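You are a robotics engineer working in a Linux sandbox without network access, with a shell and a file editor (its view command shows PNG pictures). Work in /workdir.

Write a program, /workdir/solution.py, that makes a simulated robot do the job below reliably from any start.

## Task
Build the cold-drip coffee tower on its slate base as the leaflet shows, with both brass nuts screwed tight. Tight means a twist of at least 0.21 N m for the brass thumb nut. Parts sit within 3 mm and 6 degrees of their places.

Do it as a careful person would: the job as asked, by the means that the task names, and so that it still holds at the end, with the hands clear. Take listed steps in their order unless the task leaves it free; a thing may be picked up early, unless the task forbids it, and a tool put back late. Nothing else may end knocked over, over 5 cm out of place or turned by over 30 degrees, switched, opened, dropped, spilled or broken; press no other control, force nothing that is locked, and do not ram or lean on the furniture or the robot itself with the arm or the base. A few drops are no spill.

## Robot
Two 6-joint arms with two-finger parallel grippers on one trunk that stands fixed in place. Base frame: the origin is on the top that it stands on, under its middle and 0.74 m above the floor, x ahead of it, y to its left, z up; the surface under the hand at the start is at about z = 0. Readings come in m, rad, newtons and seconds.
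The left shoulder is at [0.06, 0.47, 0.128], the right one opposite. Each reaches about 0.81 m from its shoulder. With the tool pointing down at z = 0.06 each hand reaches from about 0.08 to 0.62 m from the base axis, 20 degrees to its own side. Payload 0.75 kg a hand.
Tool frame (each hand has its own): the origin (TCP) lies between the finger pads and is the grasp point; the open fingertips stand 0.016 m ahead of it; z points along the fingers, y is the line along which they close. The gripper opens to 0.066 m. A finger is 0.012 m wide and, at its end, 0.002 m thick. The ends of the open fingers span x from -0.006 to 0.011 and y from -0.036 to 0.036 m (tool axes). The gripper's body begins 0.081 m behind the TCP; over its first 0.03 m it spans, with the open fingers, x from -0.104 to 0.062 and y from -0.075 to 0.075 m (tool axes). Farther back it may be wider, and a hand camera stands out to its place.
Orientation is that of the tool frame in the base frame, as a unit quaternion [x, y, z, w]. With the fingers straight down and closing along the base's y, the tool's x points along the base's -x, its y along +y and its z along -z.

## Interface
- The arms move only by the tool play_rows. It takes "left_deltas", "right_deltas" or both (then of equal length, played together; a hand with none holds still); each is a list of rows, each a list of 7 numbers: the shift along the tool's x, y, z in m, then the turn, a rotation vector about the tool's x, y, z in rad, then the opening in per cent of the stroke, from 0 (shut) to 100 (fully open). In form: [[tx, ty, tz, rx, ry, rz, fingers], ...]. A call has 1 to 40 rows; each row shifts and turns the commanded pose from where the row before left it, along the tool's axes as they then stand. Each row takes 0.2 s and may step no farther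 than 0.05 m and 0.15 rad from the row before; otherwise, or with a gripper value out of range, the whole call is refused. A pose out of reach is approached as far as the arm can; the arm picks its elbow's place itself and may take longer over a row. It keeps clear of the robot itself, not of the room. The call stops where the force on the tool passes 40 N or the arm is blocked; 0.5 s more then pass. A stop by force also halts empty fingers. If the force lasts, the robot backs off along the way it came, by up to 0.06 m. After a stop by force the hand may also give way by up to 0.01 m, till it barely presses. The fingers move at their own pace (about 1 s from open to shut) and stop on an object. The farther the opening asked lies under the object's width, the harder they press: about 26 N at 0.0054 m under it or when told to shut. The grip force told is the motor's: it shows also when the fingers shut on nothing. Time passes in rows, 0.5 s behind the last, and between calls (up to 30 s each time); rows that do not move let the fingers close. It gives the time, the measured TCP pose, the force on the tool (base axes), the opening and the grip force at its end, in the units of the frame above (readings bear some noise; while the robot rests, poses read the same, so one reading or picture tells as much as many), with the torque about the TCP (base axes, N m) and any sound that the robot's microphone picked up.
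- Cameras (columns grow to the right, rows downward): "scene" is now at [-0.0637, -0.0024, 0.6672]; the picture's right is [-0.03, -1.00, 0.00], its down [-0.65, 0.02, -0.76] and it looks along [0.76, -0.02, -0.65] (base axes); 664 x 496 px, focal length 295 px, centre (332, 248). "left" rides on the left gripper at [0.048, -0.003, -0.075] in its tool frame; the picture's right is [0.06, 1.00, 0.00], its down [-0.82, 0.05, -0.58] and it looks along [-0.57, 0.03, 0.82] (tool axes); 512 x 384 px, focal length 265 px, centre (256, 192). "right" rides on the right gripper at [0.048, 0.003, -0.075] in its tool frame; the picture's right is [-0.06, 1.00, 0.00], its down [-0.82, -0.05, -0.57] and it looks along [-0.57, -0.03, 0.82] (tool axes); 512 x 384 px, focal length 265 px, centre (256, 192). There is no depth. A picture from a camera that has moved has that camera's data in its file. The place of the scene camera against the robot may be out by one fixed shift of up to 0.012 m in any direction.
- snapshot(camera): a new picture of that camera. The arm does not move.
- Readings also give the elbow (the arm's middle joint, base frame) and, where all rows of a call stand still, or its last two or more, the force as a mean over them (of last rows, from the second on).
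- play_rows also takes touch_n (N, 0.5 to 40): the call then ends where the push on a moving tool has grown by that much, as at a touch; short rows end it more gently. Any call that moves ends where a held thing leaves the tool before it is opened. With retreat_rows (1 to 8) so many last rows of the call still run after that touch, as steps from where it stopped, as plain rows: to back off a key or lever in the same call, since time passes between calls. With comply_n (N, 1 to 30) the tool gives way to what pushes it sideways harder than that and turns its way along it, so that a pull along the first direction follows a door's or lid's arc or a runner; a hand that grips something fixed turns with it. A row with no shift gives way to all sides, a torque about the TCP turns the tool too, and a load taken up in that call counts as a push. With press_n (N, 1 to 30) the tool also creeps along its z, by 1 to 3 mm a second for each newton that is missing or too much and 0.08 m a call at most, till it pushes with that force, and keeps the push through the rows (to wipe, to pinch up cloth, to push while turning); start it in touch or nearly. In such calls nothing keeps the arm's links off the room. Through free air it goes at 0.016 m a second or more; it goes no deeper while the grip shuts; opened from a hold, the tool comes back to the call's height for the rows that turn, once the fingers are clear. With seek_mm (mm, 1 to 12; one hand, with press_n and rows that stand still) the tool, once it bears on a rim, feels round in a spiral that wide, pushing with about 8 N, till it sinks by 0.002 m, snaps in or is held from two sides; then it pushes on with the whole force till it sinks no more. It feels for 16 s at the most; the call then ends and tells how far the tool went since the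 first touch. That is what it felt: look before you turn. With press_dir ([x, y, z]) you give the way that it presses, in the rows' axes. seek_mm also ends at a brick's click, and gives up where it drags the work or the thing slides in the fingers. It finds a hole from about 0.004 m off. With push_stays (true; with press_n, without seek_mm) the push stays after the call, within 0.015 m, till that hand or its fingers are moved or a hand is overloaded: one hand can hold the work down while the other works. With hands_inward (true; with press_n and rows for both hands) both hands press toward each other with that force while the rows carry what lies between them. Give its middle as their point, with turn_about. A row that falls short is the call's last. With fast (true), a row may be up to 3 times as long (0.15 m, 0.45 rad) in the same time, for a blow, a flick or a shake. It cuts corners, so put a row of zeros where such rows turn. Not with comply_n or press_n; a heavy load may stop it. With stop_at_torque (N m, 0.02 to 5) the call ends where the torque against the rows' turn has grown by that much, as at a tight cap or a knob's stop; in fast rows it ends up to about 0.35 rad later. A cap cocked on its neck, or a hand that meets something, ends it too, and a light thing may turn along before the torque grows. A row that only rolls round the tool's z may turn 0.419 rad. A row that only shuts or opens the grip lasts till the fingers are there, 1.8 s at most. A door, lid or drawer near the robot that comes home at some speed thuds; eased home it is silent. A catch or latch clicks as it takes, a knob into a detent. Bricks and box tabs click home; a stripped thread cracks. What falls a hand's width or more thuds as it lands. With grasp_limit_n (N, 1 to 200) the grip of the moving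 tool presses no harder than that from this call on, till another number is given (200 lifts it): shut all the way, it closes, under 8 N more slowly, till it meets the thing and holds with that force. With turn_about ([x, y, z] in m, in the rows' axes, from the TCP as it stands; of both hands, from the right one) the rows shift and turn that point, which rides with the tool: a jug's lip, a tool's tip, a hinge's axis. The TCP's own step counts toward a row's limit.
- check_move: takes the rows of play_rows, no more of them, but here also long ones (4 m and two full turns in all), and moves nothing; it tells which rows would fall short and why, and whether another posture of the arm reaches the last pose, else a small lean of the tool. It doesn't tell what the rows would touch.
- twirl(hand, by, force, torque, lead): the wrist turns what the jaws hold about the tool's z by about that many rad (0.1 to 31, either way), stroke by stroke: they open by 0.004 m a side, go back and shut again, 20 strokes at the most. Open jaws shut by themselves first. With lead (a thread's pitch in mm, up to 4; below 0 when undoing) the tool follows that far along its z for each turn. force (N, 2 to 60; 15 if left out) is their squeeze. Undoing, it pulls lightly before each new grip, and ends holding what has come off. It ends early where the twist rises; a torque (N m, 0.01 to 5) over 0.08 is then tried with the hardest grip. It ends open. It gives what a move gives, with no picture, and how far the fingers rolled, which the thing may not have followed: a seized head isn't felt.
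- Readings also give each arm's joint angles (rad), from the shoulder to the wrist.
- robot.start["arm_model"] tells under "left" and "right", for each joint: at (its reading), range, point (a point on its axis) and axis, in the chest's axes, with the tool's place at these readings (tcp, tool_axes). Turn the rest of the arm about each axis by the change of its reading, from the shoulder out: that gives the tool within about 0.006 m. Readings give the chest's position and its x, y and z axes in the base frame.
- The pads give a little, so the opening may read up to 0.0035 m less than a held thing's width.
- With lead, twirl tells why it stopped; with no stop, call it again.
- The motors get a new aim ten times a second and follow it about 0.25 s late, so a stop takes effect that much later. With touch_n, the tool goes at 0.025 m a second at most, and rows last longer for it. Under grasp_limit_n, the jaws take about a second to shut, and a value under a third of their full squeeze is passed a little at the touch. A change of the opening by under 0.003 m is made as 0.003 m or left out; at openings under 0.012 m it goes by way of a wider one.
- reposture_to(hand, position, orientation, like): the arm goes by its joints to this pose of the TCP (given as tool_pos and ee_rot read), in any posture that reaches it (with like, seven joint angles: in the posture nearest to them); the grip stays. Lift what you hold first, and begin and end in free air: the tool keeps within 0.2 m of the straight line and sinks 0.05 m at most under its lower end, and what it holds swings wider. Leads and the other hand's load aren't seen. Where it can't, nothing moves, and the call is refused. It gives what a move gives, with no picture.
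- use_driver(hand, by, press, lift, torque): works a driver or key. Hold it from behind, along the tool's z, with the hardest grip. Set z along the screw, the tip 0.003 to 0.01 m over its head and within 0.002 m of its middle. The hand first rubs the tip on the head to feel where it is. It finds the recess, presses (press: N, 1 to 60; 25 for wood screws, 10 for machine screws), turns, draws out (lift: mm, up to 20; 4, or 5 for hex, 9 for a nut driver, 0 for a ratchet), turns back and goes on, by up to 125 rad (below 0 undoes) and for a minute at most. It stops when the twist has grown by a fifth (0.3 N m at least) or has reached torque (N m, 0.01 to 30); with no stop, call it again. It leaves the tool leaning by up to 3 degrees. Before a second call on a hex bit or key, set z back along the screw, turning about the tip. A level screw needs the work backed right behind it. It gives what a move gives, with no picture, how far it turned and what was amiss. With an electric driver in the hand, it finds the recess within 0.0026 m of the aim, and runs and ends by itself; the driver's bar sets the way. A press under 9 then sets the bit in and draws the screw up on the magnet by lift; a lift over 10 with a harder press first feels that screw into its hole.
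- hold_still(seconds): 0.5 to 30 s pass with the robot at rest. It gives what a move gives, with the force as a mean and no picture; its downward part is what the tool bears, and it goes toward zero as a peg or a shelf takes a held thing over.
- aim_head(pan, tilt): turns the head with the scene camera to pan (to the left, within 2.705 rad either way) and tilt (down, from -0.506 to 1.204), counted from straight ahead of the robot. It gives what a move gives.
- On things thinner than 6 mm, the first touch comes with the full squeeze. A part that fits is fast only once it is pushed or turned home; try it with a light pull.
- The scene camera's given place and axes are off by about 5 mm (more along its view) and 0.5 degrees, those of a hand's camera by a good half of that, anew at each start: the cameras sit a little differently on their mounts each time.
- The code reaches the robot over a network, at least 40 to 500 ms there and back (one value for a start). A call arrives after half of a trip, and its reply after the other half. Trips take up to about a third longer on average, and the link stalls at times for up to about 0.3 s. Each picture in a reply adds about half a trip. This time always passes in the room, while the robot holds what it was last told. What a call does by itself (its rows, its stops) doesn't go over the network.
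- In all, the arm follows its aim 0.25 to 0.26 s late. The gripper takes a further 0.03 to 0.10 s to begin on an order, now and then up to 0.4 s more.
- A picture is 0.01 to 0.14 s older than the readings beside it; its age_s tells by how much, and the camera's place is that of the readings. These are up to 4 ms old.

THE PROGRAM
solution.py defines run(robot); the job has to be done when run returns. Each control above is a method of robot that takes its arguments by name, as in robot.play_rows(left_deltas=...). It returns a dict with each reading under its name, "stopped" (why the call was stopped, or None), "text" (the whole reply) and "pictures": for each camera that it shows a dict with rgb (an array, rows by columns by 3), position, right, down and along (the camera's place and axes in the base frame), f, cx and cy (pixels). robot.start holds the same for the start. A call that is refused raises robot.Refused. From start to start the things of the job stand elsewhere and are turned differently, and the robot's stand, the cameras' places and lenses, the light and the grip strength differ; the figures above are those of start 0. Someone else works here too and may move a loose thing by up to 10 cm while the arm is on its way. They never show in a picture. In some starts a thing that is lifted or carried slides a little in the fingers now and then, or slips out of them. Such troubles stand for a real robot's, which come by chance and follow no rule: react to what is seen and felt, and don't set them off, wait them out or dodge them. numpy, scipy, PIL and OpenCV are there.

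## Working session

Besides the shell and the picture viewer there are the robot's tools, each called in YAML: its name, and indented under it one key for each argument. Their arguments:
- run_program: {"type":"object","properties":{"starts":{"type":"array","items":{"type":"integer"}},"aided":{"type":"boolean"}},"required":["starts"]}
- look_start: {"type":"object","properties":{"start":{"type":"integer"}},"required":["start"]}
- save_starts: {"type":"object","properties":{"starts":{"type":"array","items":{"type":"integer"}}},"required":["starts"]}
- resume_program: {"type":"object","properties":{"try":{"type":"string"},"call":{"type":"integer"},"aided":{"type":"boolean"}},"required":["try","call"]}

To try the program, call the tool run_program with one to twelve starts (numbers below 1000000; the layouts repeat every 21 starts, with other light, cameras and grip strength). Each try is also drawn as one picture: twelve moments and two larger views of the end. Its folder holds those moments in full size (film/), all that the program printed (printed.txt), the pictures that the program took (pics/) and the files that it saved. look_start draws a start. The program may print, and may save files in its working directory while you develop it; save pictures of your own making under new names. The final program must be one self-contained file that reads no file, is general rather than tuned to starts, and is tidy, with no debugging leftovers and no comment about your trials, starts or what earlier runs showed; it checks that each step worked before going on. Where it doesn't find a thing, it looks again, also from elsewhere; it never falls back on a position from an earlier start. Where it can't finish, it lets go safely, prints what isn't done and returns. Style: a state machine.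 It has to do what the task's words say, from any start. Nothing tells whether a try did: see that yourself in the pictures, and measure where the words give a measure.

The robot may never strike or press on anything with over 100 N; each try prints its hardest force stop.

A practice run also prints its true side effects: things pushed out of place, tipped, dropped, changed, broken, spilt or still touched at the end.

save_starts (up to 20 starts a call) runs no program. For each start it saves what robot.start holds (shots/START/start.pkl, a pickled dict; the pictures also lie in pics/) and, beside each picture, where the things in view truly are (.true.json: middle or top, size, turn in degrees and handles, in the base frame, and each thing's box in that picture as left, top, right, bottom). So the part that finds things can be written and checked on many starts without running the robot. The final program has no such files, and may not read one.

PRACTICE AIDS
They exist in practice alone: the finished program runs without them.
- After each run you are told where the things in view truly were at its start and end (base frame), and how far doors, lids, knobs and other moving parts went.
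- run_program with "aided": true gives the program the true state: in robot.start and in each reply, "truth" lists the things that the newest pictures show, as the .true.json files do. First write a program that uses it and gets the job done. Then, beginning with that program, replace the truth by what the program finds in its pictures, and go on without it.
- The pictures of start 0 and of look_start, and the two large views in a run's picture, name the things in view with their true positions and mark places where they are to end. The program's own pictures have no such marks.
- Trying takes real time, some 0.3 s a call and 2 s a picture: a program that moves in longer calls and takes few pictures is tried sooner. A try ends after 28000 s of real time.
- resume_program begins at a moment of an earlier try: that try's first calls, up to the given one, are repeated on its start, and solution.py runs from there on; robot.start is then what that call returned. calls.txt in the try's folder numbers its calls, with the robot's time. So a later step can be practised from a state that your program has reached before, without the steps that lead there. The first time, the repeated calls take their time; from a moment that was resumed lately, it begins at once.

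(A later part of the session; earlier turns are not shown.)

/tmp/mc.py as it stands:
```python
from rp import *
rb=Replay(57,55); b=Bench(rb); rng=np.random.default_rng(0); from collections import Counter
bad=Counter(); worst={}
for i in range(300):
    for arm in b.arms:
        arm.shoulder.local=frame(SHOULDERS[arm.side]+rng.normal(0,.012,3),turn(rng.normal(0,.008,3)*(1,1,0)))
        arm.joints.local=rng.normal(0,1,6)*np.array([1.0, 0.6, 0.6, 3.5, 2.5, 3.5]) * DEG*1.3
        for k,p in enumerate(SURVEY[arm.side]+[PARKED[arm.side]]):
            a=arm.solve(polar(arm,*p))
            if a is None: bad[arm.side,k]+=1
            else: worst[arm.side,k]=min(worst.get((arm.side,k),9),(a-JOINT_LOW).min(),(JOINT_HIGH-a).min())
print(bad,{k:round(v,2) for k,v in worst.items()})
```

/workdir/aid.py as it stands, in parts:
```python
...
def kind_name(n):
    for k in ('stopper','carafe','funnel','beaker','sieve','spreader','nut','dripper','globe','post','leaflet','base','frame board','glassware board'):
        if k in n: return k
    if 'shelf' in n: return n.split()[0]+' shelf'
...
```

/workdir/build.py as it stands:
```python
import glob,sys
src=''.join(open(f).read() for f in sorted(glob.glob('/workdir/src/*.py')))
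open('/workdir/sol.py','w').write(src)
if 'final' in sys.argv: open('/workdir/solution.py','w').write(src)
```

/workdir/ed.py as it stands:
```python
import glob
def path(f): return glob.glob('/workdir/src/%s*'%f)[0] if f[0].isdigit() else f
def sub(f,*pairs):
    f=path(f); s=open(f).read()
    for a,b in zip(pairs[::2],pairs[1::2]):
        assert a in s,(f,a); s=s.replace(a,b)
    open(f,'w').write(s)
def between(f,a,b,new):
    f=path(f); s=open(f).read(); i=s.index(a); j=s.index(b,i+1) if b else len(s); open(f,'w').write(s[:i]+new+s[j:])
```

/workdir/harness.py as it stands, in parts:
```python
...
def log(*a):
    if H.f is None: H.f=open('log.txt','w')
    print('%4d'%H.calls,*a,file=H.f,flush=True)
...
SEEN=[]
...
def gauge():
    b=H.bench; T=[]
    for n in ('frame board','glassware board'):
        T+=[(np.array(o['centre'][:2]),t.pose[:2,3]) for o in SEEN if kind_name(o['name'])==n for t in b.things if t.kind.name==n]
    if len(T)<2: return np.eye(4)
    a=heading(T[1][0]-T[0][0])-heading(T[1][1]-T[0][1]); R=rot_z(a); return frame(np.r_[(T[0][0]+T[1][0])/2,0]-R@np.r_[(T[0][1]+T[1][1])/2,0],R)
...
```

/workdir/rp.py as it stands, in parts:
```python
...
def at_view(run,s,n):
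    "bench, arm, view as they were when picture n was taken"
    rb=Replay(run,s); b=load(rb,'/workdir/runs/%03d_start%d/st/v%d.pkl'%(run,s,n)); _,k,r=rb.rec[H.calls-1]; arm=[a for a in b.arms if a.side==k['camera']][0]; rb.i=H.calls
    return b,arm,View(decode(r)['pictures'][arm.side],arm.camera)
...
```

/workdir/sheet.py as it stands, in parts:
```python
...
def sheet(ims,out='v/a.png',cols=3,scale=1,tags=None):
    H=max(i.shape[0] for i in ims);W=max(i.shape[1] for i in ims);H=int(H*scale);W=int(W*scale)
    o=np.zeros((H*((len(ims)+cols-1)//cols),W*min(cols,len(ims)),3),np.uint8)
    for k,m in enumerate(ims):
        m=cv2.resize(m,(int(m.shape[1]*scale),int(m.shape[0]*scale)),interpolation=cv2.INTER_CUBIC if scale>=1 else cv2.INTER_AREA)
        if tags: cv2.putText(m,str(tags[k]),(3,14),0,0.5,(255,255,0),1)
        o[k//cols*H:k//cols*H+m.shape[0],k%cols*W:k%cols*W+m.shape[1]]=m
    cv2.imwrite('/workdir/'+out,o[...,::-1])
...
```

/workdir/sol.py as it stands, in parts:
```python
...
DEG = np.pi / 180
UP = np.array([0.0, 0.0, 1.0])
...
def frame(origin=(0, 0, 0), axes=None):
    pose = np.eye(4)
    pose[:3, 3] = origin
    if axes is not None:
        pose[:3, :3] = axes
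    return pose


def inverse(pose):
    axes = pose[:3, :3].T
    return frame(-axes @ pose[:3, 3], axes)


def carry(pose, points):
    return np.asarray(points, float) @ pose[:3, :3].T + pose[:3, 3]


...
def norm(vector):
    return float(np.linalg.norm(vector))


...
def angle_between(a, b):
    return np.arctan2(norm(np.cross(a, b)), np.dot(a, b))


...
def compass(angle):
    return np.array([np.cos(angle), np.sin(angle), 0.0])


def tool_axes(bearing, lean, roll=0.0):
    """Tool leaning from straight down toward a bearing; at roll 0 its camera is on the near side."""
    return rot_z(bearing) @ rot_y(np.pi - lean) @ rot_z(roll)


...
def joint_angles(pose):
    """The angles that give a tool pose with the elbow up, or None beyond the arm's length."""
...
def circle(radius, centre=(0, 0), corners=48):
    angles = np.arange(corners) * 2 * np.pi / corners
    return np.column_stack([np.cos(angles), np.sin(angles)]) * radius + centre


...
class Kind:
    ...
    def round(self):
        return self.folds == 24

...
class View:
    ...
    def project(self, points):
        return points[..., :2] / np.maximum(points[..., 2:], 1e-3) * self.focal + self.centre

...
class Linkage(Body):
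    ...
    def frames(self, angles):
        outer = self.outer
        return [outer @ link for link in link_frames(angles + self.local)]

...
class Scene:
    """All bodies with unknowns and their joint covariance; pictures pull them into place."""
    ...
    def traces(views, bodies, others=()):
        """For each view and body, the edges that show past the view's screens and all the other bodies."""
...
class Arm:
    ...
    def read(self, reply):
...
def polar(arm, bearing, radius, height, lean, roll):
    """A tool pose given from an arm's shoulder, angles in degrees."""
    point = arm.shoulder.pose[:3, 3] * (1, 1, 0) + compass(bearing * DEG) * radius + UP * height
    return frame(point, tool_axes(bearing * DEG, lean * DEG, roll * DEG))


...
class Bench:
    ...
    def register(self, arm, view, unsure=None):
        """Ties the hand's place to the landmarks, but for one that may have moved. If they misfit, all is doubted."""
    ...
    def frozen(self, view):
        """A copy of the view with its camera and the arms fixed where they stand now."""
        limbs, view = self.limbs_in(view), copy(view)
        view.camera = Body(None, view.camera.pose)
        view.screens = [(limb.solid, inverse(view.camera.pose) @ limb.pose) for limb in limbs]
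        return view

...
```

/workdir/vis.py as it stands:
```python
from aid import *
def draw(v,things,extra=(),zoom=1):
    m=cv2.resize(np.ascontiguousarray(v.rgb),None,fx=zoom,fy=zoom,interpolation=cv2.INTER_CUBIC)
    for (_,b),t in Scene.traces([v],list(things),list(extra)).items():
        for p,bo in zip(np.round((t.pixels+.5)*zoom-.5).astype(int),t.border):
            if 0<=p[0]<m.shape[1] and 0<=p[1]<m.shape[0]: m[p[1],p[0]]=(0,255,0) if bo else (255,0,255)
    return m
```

```bash
cd /workdir; cat zoom.py | head -30; cat sheet.py; cat src/20_solids* | sed -n 1,184p
```

```text
# python3 zoom.py kind "[(run,start,view),...]" : crops with the model drawn as it stood after that view
from rp import *
from sheet import sheet
def after_view(run,s,n):
    b,arm,v=at_view(run,s,n); arm_q=[(a.joints.angles,a.reply) for a in b.arms]; b2=load(b.robot,'/workdir/runs/%03d_start%d/st/v%d.pkl'%(run,s,n)); return b,arm,v
def crop(v,t,others,half=None,size=420):
    c=carry(inverse(v.camera.pose),t.centre); p=v.project(c); half=half or int(t.solid.radius/c[2]*v.focal*1.15); z=size/(2*half)
    M=np.array([[z,0,size/2-z*p[0]],[0,z,size/2-z*p[1]]]); m=cv2.warpAffine(np.ascontiguousarray((255*(v.rgb/255.)**.65).astype(np.uint8)),M,(size,size),flags=cv2.INTER_CUBIC)
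    tr=Scene.traces([v],[t],others)[v,t]
    for q,bo in zip(tr.pixels@M[:,:2].T+M[:,2],tr.border): cv2.circle(m,tuple(np.round(q).astype(int).tolist()),1,(0,255,0) if bo else (255,0,255),-1)
    return m
if __name__=='__main__':
    os.chdir('/tmp/rp'); ims=[]
    for run,s,n in eval(sys.argv[2]):
        b,arm,v=at_view(run,s,n); t=min([t for t in b.things if t.kind.name==sys.argv[1]],key=lambda t:norm(t.centre-arm.pose[:3,3]))
        b.register(arm,v,t); b.fit(arm,v,[t]); ims.append(crop(v,t,b.besides(t)+list(arm.fingers.values())))
    sheet(ims,cols=int(sys.argv[3]) if len(sys.argv)>3 else 3)
import sys,pickle,glob,numpy as np,cv2
def load(run,st='*'):
    return pickle.load(open(glob.glob(f'/workdir/runs/{int(run):03d}_start{st}/log.pkl')[0],'rb'))
def sheet(ims,out='v/a.png',cols=3,scale=1,tags=None):
    H=max(i.shape[0] for i in ims);W=max(i.shape[1] for i in ims);H=int(H*scale);W=int(W*scale)
    o=np.zeros((H*((len(ims)+cols-1)//cols),W*min(cols,len(ims)),3),np.uint8)
    for k,m in enumerate(ims):
        m=cv2.resize(m,(int(m.shape[1]*scale),int(m.shape[0]*scale)),interpolation=cv2.INTER_CUBIC if scale>=1 else cv2.INTER_AREA)
        if tags: cv2.putText(m,str(tags[k]),(3,14),0,0.5,(255,255,0),1)
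        o[k//cols*H:k//cols*H+m.shape[0],k%cols*W:k%cols*W+m.shape[1]]=m
    cv2.imwrite('/workdir/'+out,o[...,::-1])
if __name__=='__main__':
    L=load(sys.argv[1]); idx=eval(sys.argv[2]); cols=int(sys.argv[3]) if len(sys.argv)>3 else 3; sc=float(sys.argv[4]) if len(sys.argv)>4 else 1
    idx=[i for i in idx if i<len(L)]
    up=lambda e:np.ascontiguousarray(e['pic']['rgb'][::-1,::-1] if e['pic']['down'][2]>0 else e['pic']['rgb'])
    sheet([up(L[i]) for i in idx],sys.argv[5] if len(sys.argv)>5 else 'v/a.png',cols,sc,[f"{i} {L[i]['tag']}" for i in idx])
# ---------------------------------------------------------------- solids
# Every piece knows its signed distance (for hiding and clearance) and its edges (for fitting).

class Section:
    """Signed distance to a closed polygon, looked up in a fine grid."""
    CELL, MARGIN = 0.25 * MM, 6 * MM

    def __init__(self, polygon):
        self.low = polygon.min(0) - self.MARGIN
        self.high = polygon.max(0) + self.MARGIN
        cols, rows = np.ceil((self.high - self.low) / self.CELL).astype(int) + 1
        mask = np.zeros((rows, cols), np.uint8)
        corners = np.round((polygon - self.low) / self.CELL * 16).astype(np.int32)
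        cv2.fillPoly(mask, [corners], 1, shift=4)
        outside = cv2.distanceTransform(1 - mask, cv2.DIST_L2, cv2.DIST_MASK_PRECISE)
        inside = cv2.distanceTransform(mask, cv2.DIST_L2, cv2.DIST_MASK_PRECISE)
        self.grid = (outside - inside + mask) * self.CELL

    def distance(self, u, v):
        cu, cv = np.clip(u, self.low[0], self.high[0]), np.clip(v, self.low[1], self.high[1])
        cols = ((cu - self.low[0]) / self.CELL + 0.5).astype(int)
        rows = ((cv - self.low[1]) / self.CELL + 0.5).astype(int)
        near = self.grid[rows, cols]
        beyond = np.hypot(u - cu, v - cv)
        return np.where(beyond > 0, np.hypot(near, beyond + self.MARGIN / 2), near)


def edge_samples(starts, ends, normals_a, normals_b, spacing=3 * MM):
    """Rows of [point, direction, one face's normal, the other's, length] along straight edges."""
    lengths = np.linalg.norm(ends - starts, axis=1)
    counts = np.where(lengths > 1e-6, np.ceil(lengths / spacing), 0).astype(int)
    edge = np.repeat(np.arange(len(counts)), counts)
    share = (np.arange(len(edge)) - np.repeat(np.cumsum(counts) - counts, counts) + 0.5) / counts[edge]
    points = starts[edge] + (ends - starts)[edge] * share[:, None]
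    return np.column_stack([points, unit(ends - starts)[edge], normals_a[edge], normals_b[edge],
                            lengths[edge] / counts[edge]])


def loft_edges(rings, spacing=3 * MM):
    """Edges of the skin over closed anticlockwise rings, from the bottom face to the top face."""
    ahead = np.roll(rings, -1, axis=1)
    faces = unit(np.cross(ahead[1:] - rings[:-1], rings[1:] - ahead[:-1]))
    cap = np.zeros_like(faces[:1]) + UP
    skin = np.concatenate([-cap, faces, cap])
    around = (rings, ahead, skin[:-1], skin[1:])
    upward = (rings[:-1], rings[1:], faces, np.roll(faces, 1, axis=1))
    return np.vstack([edge_samples(*(a.reshape(-1, 3) for a in group), spacing) for group in (around, upward)])


def circle(radius, centre=(0, 0), corners=48):
    angles = np.arange(corners) * 2 * np.pi / corners
    return np.column_stack([np.cos(angles), np.sin(angles)]) * radius + centre


def rectangle(half_x, half_y, centre=(0, 0)):
    return np.array([[-1, -1], [1, -1], [1, 1], [-1, 1]]) * (half_x, half_y) + np.array(centre, float)


def at_height(outline, z):
    return np.column_stack([outline, np.full(len(outline), z)])


class Turned:
    """A round piece; its profile (radius, height in mm) runs from the bottom face to the top face."""

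    def __init__(self, profile, centre=(0, 0)):
        self.profile = np.array(profile, float) * MM
        self.centre = np.array(centre, float) * MM
        self.section = Section(np.vstack([self.profile, self.profile[::-1] * (-1, 1)]))
        self.rings = np.array([at_height(circle(r, self.centre), z) for r, z in self.profile])
        self.edges = loft_edges(self.rings)

    def distance(self, points):
        radius = np.hypot(points[:, 0] - self.centre[0], points[:, 1] - self.centre[1])
        return self.section.distance(radius, points[:, 2])


class Slab:
    """An anticlockwise outline drawn out between two heights (mm)."""

    def __init__(self, outline, bottom, top):
        outline = np.array(outline, float) * MM
        self.middle, self.half = (top + bottom) / 2 * MM, (top - bottom) / 2 * MM
        self.section = Section(outline)
        self.rings = np.array([at_height(outline, bottom * MM), at_height(outline, top * MM)])
        self.edges = loft_edges(self.rings)

    def distance(self, points):
        across = self.section.distance(points[:, 0], points[:, 1])
        along = np.abs(points[:, 2] - self.middle) - self.half
        return np.hypot(np.maximum(across, 0), np.maximum(along, 0)) + np.minimum(np.maximum(across, along), 0)


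class Block:
    """The convex hull of some corners (mm). Of its edges only the given lines are fitted."""

    def __init__(self, corners, lines=()):
        corners = np.array(corners, float) * MM
        self.planes = np.unique(ConvexHull(corners).equations.round(5), axis=0)
        self.rings = corners[None]
        starts, ends = np.reshape(lines, (-1, 2, 3)).transpose(1, 0, 2) * MM
        self.edges = edge_samples(starts, ends, starts * 0 + UP, starts * 0 - UP, 1.5 * MM)

    def distance(self, points):
        return (points @ self.planes[:, :3].T + self.planes[:, 3]).max(1)


def box(low, high):
    return Block([(x, y, z) for x in (low[0], high[0]) for y in (low[1], high[1]) for z in (low[2], high[2])])


class Solid:
    """Pieces put together, less the holes cut into them."""
    CREASE = np.cos(42 * DEG)

    def __init__(self, pieces, holes=(), halo=0.5 * MM):
        self.pieces, self.holes, self.halo = pieces, holes, halo
        self.corners = np.vstack([piece.rings.reshape(-1, 3) for piece in pieces])
        self.centre = (self.corners.min(0) + self.corners.max(0)) / 2
        self.radius = np.linalg.norm(self.corners - self.centre, axis=1).max()
        edges = np.vstack([piece.edges for piece in pieces] + [self.hole_edges(hole) for hole in holes])
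        self.edges = edges[np.abs(self.distance(edges[:, :3])) < 0.5 * MM]
        self.creased = (self.edges[:, 6:9] * self.edges[:, 9:12]).sum(1) < self.CREASE

    @staticmethod
    def hole_edges(hole):
        edges = hole.edges.copy()
        for normal in (edges[:, 6:9], edges[:, 9:12]):
            normal[:, :2] *= -1
        return edges

    def distance(self, points):
        near = np.min([piece.distance(points) for piece in self.pieces], axis=0)
        for hole in self.holes:
            near = np.maximum(near, -hole.distance(points))
        return near

    def standing(self, spot, axes):
        """Its pose with these axes, its middle over a spot and its lowest point on the table."""
        middle = axes @ self.centre
        return frame((spot[0] - middle[0], spot[1] - middle[1], -(self.corners @ axes[2]).min()), axes)

    @cached_property
    def hull(self):
        return Block(self.corners / MM)

    @cache
    def skin(self, spacing):
        """Points all over the surface, about that far apart."""
        low, high = self.corners.min(0) - spacing / 2, self.corners.max(0) + spacing / 2
        counts = np.ceil((high - low) / spacing).astype(int) + 1
        points = np.stack(np.meshgrid(*map(np.linspace, low, high, counts)), -1).reshape(-1, 3)
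        points = points[np.abs(self.distance(points) - 0.4 * spacing) < 0.6 * spacing]
        for _ in range(4):
            slope = [self.distance(points + nudge) - self.distance(points - nudge) for nudge in np.eye(3) * 0.5 * MM]
            points = points - unit(np.transpose(slope)) * self.distance(points)[:, None]
        return points

    def outline(self, eye):
        """The edge samples that would show from a point, and which of them border on what lies behind."""
        sight = eye - self.edges[:, :3]
        front_a = (sight * self.edges[:, 6:9]).sum(1) > 0
        front_b = (sight * self.edges[:, 9:12]).sum(1) > 0
        shows = (front_a != front_b) | (self.creased & front_a)
        return self.edges[shows], (front_a != front_b)[shows]

    def hides(self, points, eye, margin=-0.3 * MM):
        """Which points have this solid between them and the eye."""
        length = np.linalg.norm(eye - points, axis=1)
        rays = (eye - points) / length[:, None]
        nearest = ((self.centre - points) * rays).sum(1)
        chord = (self.radius + margin) ** 2 - ((self.centre - points) ** 2).sum(1) + nearest ** 2
        half = np.sqrt(np.maximum(chord, 0))
        along, end = np.maximum(nearest - half, 1.2 * MM), np.minimum(nearest + half, length - 12 * MM)
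        hidden = np.zeros(len(points), bool)
        live = np.flatnonzero(along < end)
        while len(live):
            gap = self.distance(points[live] + rays[live] * along[live, None]) - margin
            hidden[live] = gap < 0
            along[live] += np.maximum(gap, 1.5 * MM)
            live = live[(gap >= 0) & (along[live] < end[live])]
        return hidden
```

```bash
cd /workdir; export OMP_NUM_THREADS=1; cat > /tmp/e2.py <<'E'
from ed import *
between('50','def polar(','PARKED = ','''def polar(arm, bearing, radius, height, lean, roll):
    """The tool's true pose where the arm reads this pose from its shoulder, angles in degrees."""
    pose = frame(compass(bearing * DEG) * radius + UP * height, tool_axes(bearing * DEG, lean * DEG, roll * DEG))
    return arm.joints.frames(joint_angles(pose))[-1]


''')
between('50','PARKED = ','GAZES =','''PARKED = {"left": (40, 0.3, 0.19, 0, 0), "right": (-40, 0.3, 0.19, 0, 0)}
SURVEY = {"left": [(-25, 0.5, 0.16, 40, 160), (-40, 0.56, 0.16, 55, 160), (-10, 0.26, 0.16, 55, 160),
                   (10, 0.34, 0.16, 10, 90), (10, 0.26, 0.16, 10, 90), (-10, 0.26, 0.16, -10, 0)],
          "right": [(25, 0.46, 0.16, 40, -160), (0, 0.42, 0.16, 10, -90), (-10, 0.26, 0.16, 10, -90),
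                    (30, 0.34, 0.18, 0, 0)]}
''')
E
python3 /tmp/e2.py; python3 build.py; python3 /tmp/mc.py; cat > z2.py <<'E'
from rp import *
from sheet import sheet
def crop(v,c,r=.022,size=300,t=None,others=()):
    c=carry(inverse(v.camera.pose),c); p=v.project(c); half=r/c[2]*v.focal; z=size/(2*half)
    M=np.array([[z,0,size/2-z*p[0]],[0,z,size/2-z*p[1]]]); m=cv2.warpAffine(np.ascontiguousarray((255*(v.rgb/255.)**.65).astype(np.uint8)),M,(size,size),flags=cv2.INTER_CUBIC)
    if t:
        tr=Scene.traces([v],[t],others)[v,t]
        for q,bo in zip(tr.pixels@M[:,:2].T+M[:,2],tr.border): cv2.circle(m,tuple(np.round(q).astype(int).tolist()),1,(0,255,0) if bo else (255,0,255),-1)
    return np.ascontiguousarray(m[::-1,::-1]) if v.camera.pose[2,1]>0 else m
if __name__=='__main__':
    os.chdir('/tmp/rp'); ims=[]; L=eval(sys.argv[2])
    for run,s,n in L:
        b,arm,v=at_view(run,s,n); t=min([t for t in b.things+b.lost if t.kind.name==sys.argv[1]],key=lambda t:norm(t.centre-arm.pose[:3,3]))
        ims.append(crop(v,t.centre))
    sheet(ims,cols=int(sys.argv[3]),tags=[l[2] for l in L])
E
python3 z2.py nut "[(57,53,n) for n in (109,110,111,112,114,115,116,120,121,122,123,124,126,127,128)]" 5
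```

```text
Counter() {('left', 0): np.float64(0.21), ('left', 1): np.float64(0.21), ('left', 2): np.float64(0.21), ('left', 3): np.float64(0.59), ('left', 4): np.float64(0.57), ('left', 5): np.float64(0.24), ('left', 6): np.float64(0.31), ('right', 0): np.float64(0.21), ('right', 1): np.float64(0.54), ('right', 2): np.float64(0.57), ('right', 3): np.float64(0.33), ('right', 4): np.float64(0.31)}
```

View /workdir/v/a.png

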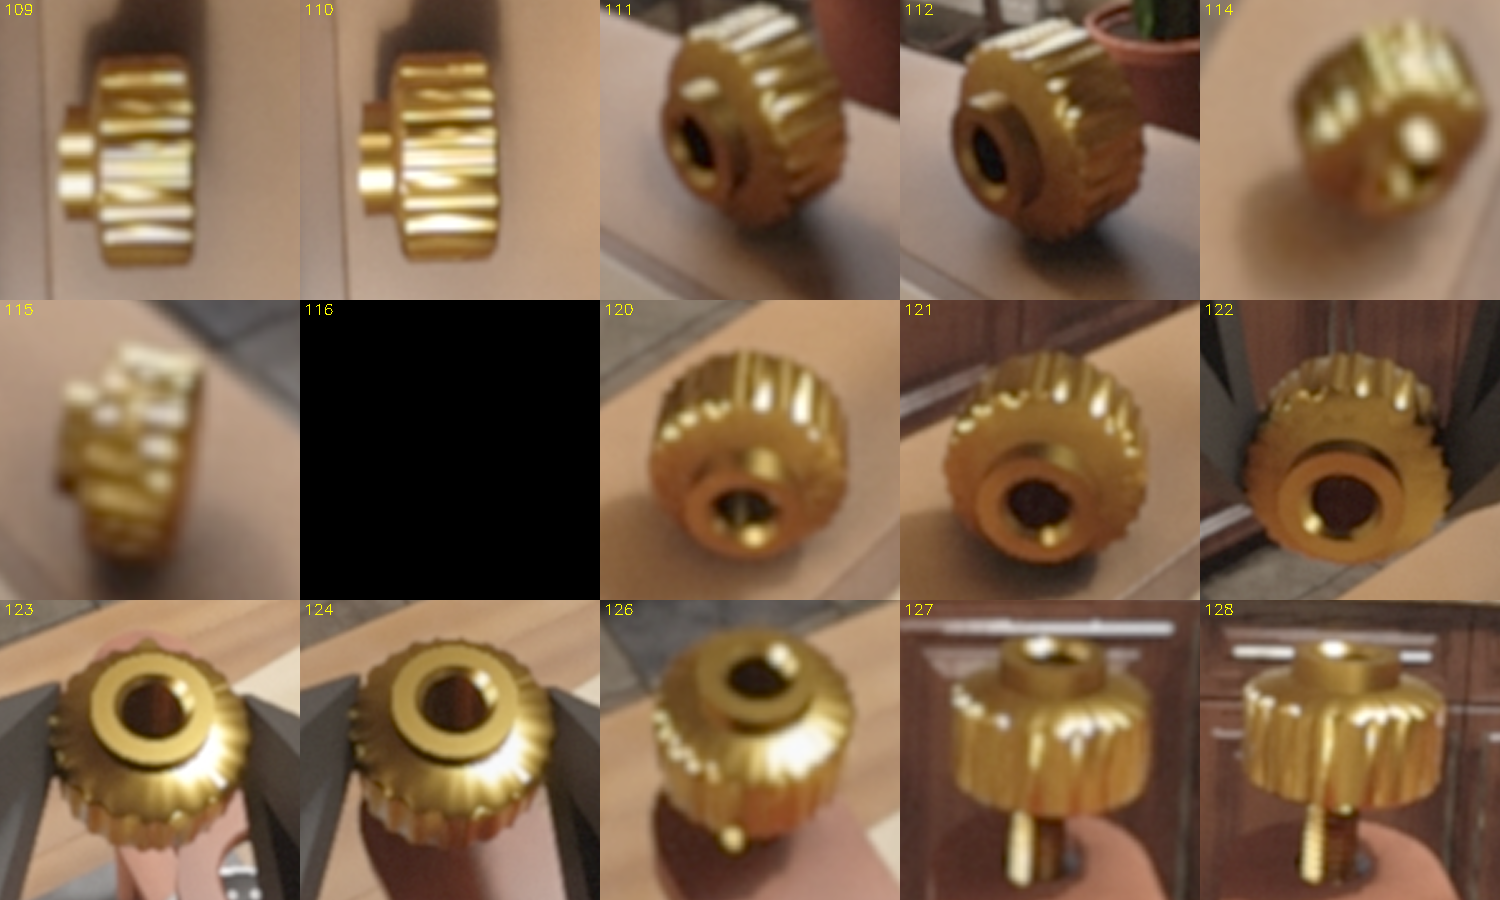

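```bash
cd /workdir; export OMP_NUM_THREADS=1; for d in runs/03[1-9]_* runs/05[0-7]_*; do if [ -f $d/log.txt ] && grep -q "SURVEY" $d/log.txt; then echo -n "$d: "; grep -E "^ *[0-9]+ WAY nut" $d/log.txt | sed -E 's/.*WAY nut tilt ([0-9.]+) err (\[[^]]*\]) ttilt ([0-9]+).*/\1|\3/' | tr '\n' ' '; echo -n " ex: ";  grep -E "^ *[0-9]{2} examined .* nut" $d/log.txt | sed -E 's/.*examined ([0-9.]+) nut tilt ([0-9.]+) err (\[[^]]*\]) ttilt ([0-9]+).*/\1 \2|\4 \3/' | tr -s ' '| tr '\n' ';'; echo; fi; done; grep -n "nut" runs/057_start41/log.txt | grep -E "fit [0-9]+ .*nut" | awk '{print $4}' | uniq | tr '\n' ' '; du -sh runs; df -h . | tail -1
```

```text
runs/031_start21: 8.2|0 2.0|0 1.2|0  ex: 
runs/031_start22:  ex: 0.59 9.4|0 [-0.1 -0.1 1. ];0.60 5.4|0 [-0.8 0.4 1.1];
runs/031_start24:  ex: 0.59 3.9|0 [ 0.7 -0.1 1.4];
runs/031_start26: 4.5|0 14.3|8  ex: 0.63 14.3|8 [ 1.1 -0.4 0.9];0.61 4.5|0 [0.6 0. 0.9];
runs/031_start31: 3.1|0 7.4|0  ex: 
runs/031_start33:  ex: 0.59 6.2|0 [-0.1 -0.4 0.8];0.60 3.2|0 [ 0.1 -0. 0.5];
runs/031_start35: 10.6|0 2.4|0  ex: 0.55 10.6|0 [0.4 0.3 1.5];
runs/031_start39:  ex: 0.47 3.5|0 [-0.2 -0.7 1.2];0.36 17.8|88 [ 1.9 -0.5 -1.8];0.54 2.2|0 [-0.2 -0.3 0.9];
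runs/034_start23: 88.5|90 2.5|0 0.7|0  ex: 0.58 2.5|0 [ 0. -0.3 0.3];0.47 88.5|90 [-0.1 -0. 0.5];
runs/034_start25: 9.7|0 0.3|0 4.7|0  ex: 0.61 9.7|0 [0. 0.6 0.8];0.61 4.7|0 [0. 0. 0.6];
runs/034_start27: 4.4|0 10.1|0 0.3|0  ex: 
runs/034_start28: 1.5|0 4.2|0  ex: 0.63 1.5|0 [-0.8 1.3 0.8];0.62 4.2|0 [0.9 1. 0.8];
runs/034_start29: 4.6|0 3.6|0  ex: 
runs/034_start43: 5.4|0 8.4|0  ex: 
runs/034_start45: 6.0|0 5.3|0  ex: 
runs/034_start56: 5.5|0 8.1|0  ex: 
runs/034_start60: 6.3|0 88.2|88 178.5|180 86.1|90  ex: 0.58 6.3|0 [-0.4 -0.4 0.7];0.46 88.2|88 [4.7 0.3 0.6];
runs/035_start30: 7.7|0 0.4|0 2.1|0  ex: 0.63 0.4|0 [0.3 0.8 0.4];
runs/035_start32: 84.0|90 1.8|0  ex: 0.61 1.8|0 [0.4 0.8 0.8];0.46 84.0|90 [1.3 0.8 0.1];
runs/035_start34: 6.4|0 4.9|0  ex: 0.63 4.9|0 [ 0.6 -0.8 1.2];
runs/035_start36: 1.9|0 8.5|0  ex: 
runs/035_start37: 8.1|8 7.0|0 2.6|0  ex: 0.62 8.1|8 [ 0.1 -0.1 1. ];
runs/035_start38: 0.8|0 0.5|0  ex: 0.65 0.8|0 [0. 0.1 0.6];0.65 0.5|0 [0.1 0.1 0.8];
runs/035_start40: 1.4|0 4.1|0  ex: 0.54 4.1|0 [-0.1 0.1 0.6];0.43 1.4|0 [0.1 1.2 1.1];
runs/035_start42: 7.0|0 2.8|0  ex: 
runs/035_start49: 0.8|0 1.2|0  ex: 0.61 0.8|0 [-0.1 0.5 0.7];0.60 1.2|0 [ 0.6 -0. 0.8];
runs/035_start54: 1.2|0 4.2|0  ex: 0.63 4.2|0 [0. 0.2 0.3];0.58 1.2|0 [-0.2 0. 0.5];
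runs/037_start52: 1.6|0 2.9|0  ex: 0.58 2.9|0 [0. 2. 0.3];0.58 1.6|0 [0.2 2.6 0.6];
runs/037_start57:  ex: 0.56 3.0|0 [0.2 0.8 0.9];
runs/037_start64:  ex: 0.64 1.9|0 [-1. 0.6 1.2];
runs/037_start66: 6.3|0 6.6|0  ex: 
runs/057_start41: 2.9|0 13.0|0  ex: 
runs/057_start51: 8.8|0 0.3|0  ex: 0.62 0.3|0 [0.3 0.4 0.4];
runs/057_start53: 14.7|90 12.5|90 11.9|90 84.4|90 12.2|0 14.8|0 14.9|0  ex: 0.41 4.3|0 [ 0.4 -0.1 1.3];0.43 14.7|90 [ 3.7 1.3 -1.8];
runs/057_start55:  ex: 
runs/057_start58: 8.2|8 2.9|0  ex: 0.58 2.9|0 [0.5 0.1 0.8];0.61 8.2|8 [0.1 0.1 0.4];
runs/057_start59: 1.3|0 3.6|0  ex: 0.64 1.3|0 [-0. 0.4 0.5];0.58 3.6|0 [0.2 0.5 0.8];
runs/057_start61: 5.6|0 1.0|0  ex: 0.54 1.0|0 [0.2 1. 0.7];
runs/057_start73: 6.2|0 4.3|0  ex: 
runs/057_start75:  ex: 0.60 3.7|0 [0.1 0.3 0.2];
runs/057_start85: 2.7|0 5.0|0  ex: 0.64 2.7|0 [-0.8 0.3 1.1];
97 98 99 100 101 102 103 104 105 106 107 108 109 110 111 112 113 114 115 116 117 118 119 120 121 122 123 124 125 126 127 128 129 130 131 132 5.5G	runs
/dev/vda        252G  7.3G   74G   9% /
```

```bash
cd /workdir; cat > ways.py <<'E'
import glob,re,sys,numpy as np
from collections import Counter
n=Counter();top=Counter()
for d in sorted(glob.glob('runs/03[1-9]_*')+glob.glob('runs/0[4-9]*')):
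    try: L=open(d+'/log.txt').read()
    except: continue
    if 'SURVEY' not in L: continue
    for m in re.finditer(r'(\d+) WAY ([a-z ]+) tilt ([\d.]+) err \[([^]]*)\] ttilt (\d+)',L):
        e=np.array(m[4].split(),float); n[m[2]]+=1; top[m[2]]+=float(m[5])>25
        if np.linalg.norm(e)>3.5 or abs(float(m[3])-float(m[5]))>15: print(d[5:],m[1],m[2],m[3],m[5],e)
print(n,top)
E
python3 ways.py; export OMP_NUM_THREADS=1; python3 z2.py nut "[(57,41,n) for n in (97,98,99,100,102,103,104,105,106,107)]" 5
```

```text
031_start24 254 funnel 2.5 32 [ 0.2  3.3 -1.2]
031_start24 259 funnel 2.5 32 [ 0.2  3.3 -1.2]
031_start24 261 funnel 2.5 32 [ 0.2  3.3 -1.2]
031_start24 297 funnel 0.9 32 [ 1.9  4.  -0.6]
031_start26 164 post 91.2 90 [-0.2 -2.2 -3.3]
034_start28 194 funnel 2.4 0 [3.3 1.4 0.5]
034_start28 1040 stopper 2.6 0 [ 3.3  2.3 -0.4]
034_start60 227 post 91.5 90 [ 1.9 -1.8 -3.5]
034_start60 908 nut 88.2 88 [4.7 0.2 0.6]
035_start37 135 post 91.2 90 [ 0.4 -2.  -3. ]
035_start38 994 dripper 89.2 90 [ 3.3 -4.3 -0.5]
037_start52 157 post 89.7 90 [ 0.5 -4.  -0.7]
037_start52 221 carafe 10.7 11 [-2.   4.6  0.4]
037_start52 313 beaker 1.7 0 [-3.1  0.4  2.3]
037_start57 224 post 90.4 90 [ 0.9 -6.5 -1.9]
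037_start57 236 post 88.8 90 [-4.9  0.3 -4.4]
057_start51 122 post 91.3 90 [-0.7 -1.9 -3. ]
057_start53 460 nut 14.7 90 [ 3.8  0.5 -1.8]
057_start53 478 nut 12.5 90 [ 3.9 -0.2 -3.4]
057_start53 493 nut 11.9 90 [ 4.   1.7 -3.1]
057_start53 508 nut 84.4 90 [ 3.8 -3.1 -0.3]
057_start53 624 nut 12.2 0 [47.6 14.5 28.8]
057_start53 635 nut 14.8 0 [46.5 18.7 30.3]
057_start53 650 nut 14.9 0 [45.9 15.9 31.5]
057_start58 160 post 91.4 90 [-0.9 -2.3 -3.1]
057_start85 177 post 91.7 90 [ 0.6 -1.  -4. ]
057_start85 276 funnel 0.8 0 [-0.3  4.8 -0.8]
Counter({'post': 90, 'nut': 79, 'funnel': 54, 'dripper': 43, 'carafe': 41, 'beaker': 38, 'sieve': 36, 'wide shelf': 35, 'narrow shelf': 35, 'spreader': 33, 'globe': 33, 'stopper': 32}) Counter({'post': 90, 'dripper': 22, 'nut': 9, 'funnel': 6, 'globe': 6, 'beaker': 4, 'spreader': 3, 'carafe': 0, 'wide shelf': 0, 'sieve': 0, 'narrow shelf': 0, 'stopper': 0})
```

View /workdir/v/a.png

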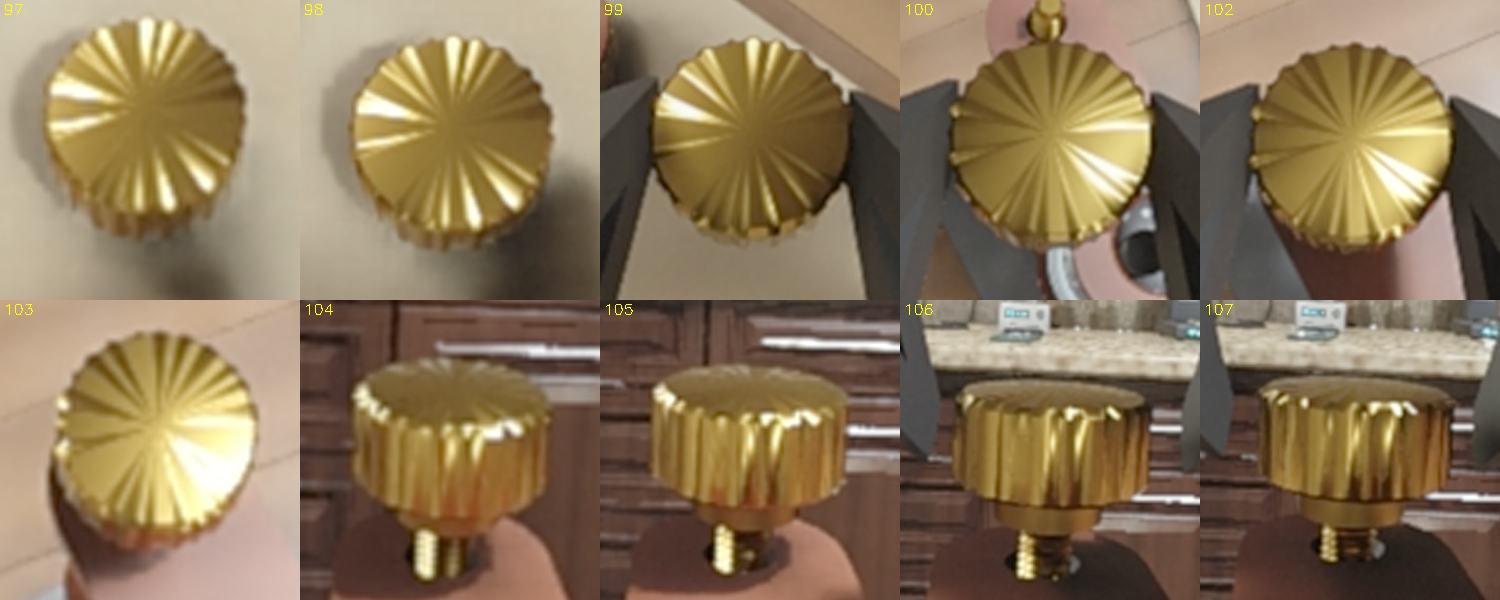

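```bash
cd /workdir; export OMP_NUM_THREADS=1; cat > n1.py <<'E'
# close-look sets of nuts: (run,start,[pic numbers])
from rp import *
import re
def sets(kind='nut'):
    for d in sorted(glob.glob('/workdir/runs/03[1-9]_*')+glob.glob('/workdir/runs/0[4-9]*')):
        try: L=open(d+'/log.txt').read()
        except: continue
        if 'SURVEY' not in L: continue
        n=0
        for l in L.split('\n'):
            m=re.match(r' *\d+ fit (\d+)',l)
            if m: n=int(m[1])
            m=re.match(r' *(\d+) examined ([\d.]+) %s tilt ([\d.]+) err \[([^]]*)\] ttilt (\d+)'%kind,l)
            if m: yield int(d[14:17]),int(d.split('start')[1]),n,float(m[2]),float(m[3]),np.array(m[4].split(),float),int(m[5])
def views_of(run,s,ns):
    V=[]
    for n in ns:
        b,arm,v=at_view(run,s,n); b.doubted=getattr(b,'doubted',[]); b.register(arm,v); V.append(b.frozen(v))
    return b,V
def truth_near(b,V,kind='nut'):
    G=inverse(gauge()); T=[(carry(G,t['centre']),t) for t in SEEN if kind_name(t['name'])==kind]
    return min(T,key=lambda t:sum(angle_between(t[0]-v.camera.pose[:3,3],v.camera.pose[:3,2]) for v in V))
if __name__=='__main__':
    from z2 import crop,sheet
    os.chdir('/tmp/rp'); ims=[];tags=[]
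    for run,s,n,m,tl,e,tt in sets():
        if tt>20:
            try: b,V=views_of(run,s,(n-1,n))
            except Exception as x: print(run,s,repr(x)[:100]); continue
            c,t=truth_near(b,V); print(run,s,n,m,tl,e,t)
            for v in V: ims.append(crop(v,c,.03,250)); tags.append('%d/%d %d'%(run,s,1e3*norm(v.camera.pose[:3,3]-c)))
    sheet(ims,cols=6,tags=tags)
E
python3 n1.py; sed -n '/^def viewpoints/,/^def /p' src/45*
```

```text
31 39 20 0.36 17.8 [ 1.9 -0.5 -1.8] {'name': 'brass thumb nut', 'centre': [0.646, 0.194, 0.014], 'size': [0.028, 0.028, 0.018], 'yaw': 95.0, 'tilt': 88, 'foot_top_z': [-0.004, 0.031], 'c0': ([0.646, 0.194, 0.014], 88)}
34 23 18 0.47 88.5 [-0.1 -0.   0.5] {'name': 'brass thumb nut', 'centre': [0.576, 0.323, 0.014], 'size': [0.028, 0.028, 0.018], 'yaw': 162.0, 'tilt': 90, 'foot_top_z': [-0.003, 0.03], 'c0': ([0.576, 0.323, 0.014], 90)}
34 60 18 0.46 88.2 [4.7 0.3 0.6] {'name': 'brass thumb nut', 'centre': [0.646, 0.194, 0.014], 'size': [0.028, 0.028, 0.018], 'yaw': 95.0, 'tilt': 88, 'foot_top_z': [-0.004, 0.031], 'c0': ([0.646, 0.194, 0.014], 88)}
34 60 195 0.54 178.5 [-0.6 -0.4 -0. ] {'name': 'brass thumb nut', 'centre': [0.306, 0.03, 0.009], 'size': [0.028, 0.028, 0.018], 'yaw': 171.0, 'tilt': 180, 'foot_top_z': [0.0, 0.019], 'c0': ([0.306, 0.03, 0.009], 180)}
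35 32 18 0.46 84.0 [1.3 0.8 0.1] {'name': 'brass thumb nut', 'centre': [0.601, 0.454, 0.014], 'size': [0.028, 0.028, 0.018], 'yaw': -81.0, 'tilt': 90, 'foot_top_z': [-0.003, 0.03], 'c0': ([0.601, 0.454, 0.014], 90)}
57 53 20 0.43 14.7 [ 3.7  1.3 -1.8] {'name': 'brass thumb nut', 'centre': [0.601, 0.454, 0.014], 'size': [0.028, 0.028, 0.018], 'yaw': -81.0, 'tilt': 90, 'foot_top_z': [-0.003, 0.03], 'c0': ([0.601, 0.454, 0.014], 90)}
57 53 119 0.43 84.4 [ 3.8 -3.1 -0.3] {'name': 'brass thumb nut', 'centre': [0.603, 0.452, 0.014], 'size': [0.028, 0.028, 0.018], 'yaw': -131.0, 'tilt': 90, 'foot_top_z': [-0.003, 0.031], 'c0': ([0.601, 0.454, 0.014], 90)}
def viewpoints(room, point, distance):
    """Visits that have a point at that distance before the hand's camera, clear of the fingers."""
    aim = frame(-room.arm.camera.local[:3, 3] - distance * np.array([-0.32, 0, 0.95]))
    for bearing, lean, roll in product(range(0, 360, 20), range(-15, 110, 15), (0, 90, 155, -155, -90)):
        pose = frame(point, tool_axes(bearing * DEG, lean * DEG, roll * DEG)) @ aim
        if pose[2, 3] > 0.12:
            yield Visit(room.arm, None, pose, [(pose, lambda: room)])


class Place(Thing):
    """Where a part is to go, how far it sinks in there and what more will then stand round it."""

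    def __init__(self, kind, pose, sink, around=()):
        super().__init__(kind, pose)
        self.sink, self.around, self.puttings = sink, list(around), {}


class Seat(Place):
    """A step's place on the tower. It follows the base, and the parts that take it where these have strayed."""

    def __init__(self, base, step, built):
        super().__init__(step.kind, step.local, step.kind.sink)
        self.parent, self.thread = base, step.thread
        self.takers = [(built[k], inverse(STEPS[k].home) @ step.local) for k in step.under]

    @property
    def pose(self):
        ideal = self.outer @ self.local
        strays = [(part.pose @ local - ideal)[:3, 3] * (1, 1, 0) for part, local in self.takers]
        stray = np.mean(strays, axis=0) if strays else np.zeros(3)
        return shifted(ideal, unit(stray) * max(0.0, norm(stray) - 0.8 * MM))

    def has(self, part, depths=(0.0, 0.0)):
        """Whether the part sits here, or between two depths under here."""
        miss = part.centre - self.centre
        miss[2] += np.clip(-miss[2], *depths)
        turned_by = heading(part.pose[:, 0]) - heading(self.pose[:, 0])
        askew = 0 if self.kind.round else wrap(turned_by, 2 * np.pi / self.kind.folds)
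        return norm(miss) < 3 * MM and max(angle_between(part.pose[:3, 2], UP), abs(askew)) < 6 * DEG


@dataclass
class Way:
    cost: float = 16.0
    part: Thing = None
    taking: Visit = None
    place: Place = None
    source: Place = None
    puts: int = 0


def clearings(things, spacing):
```

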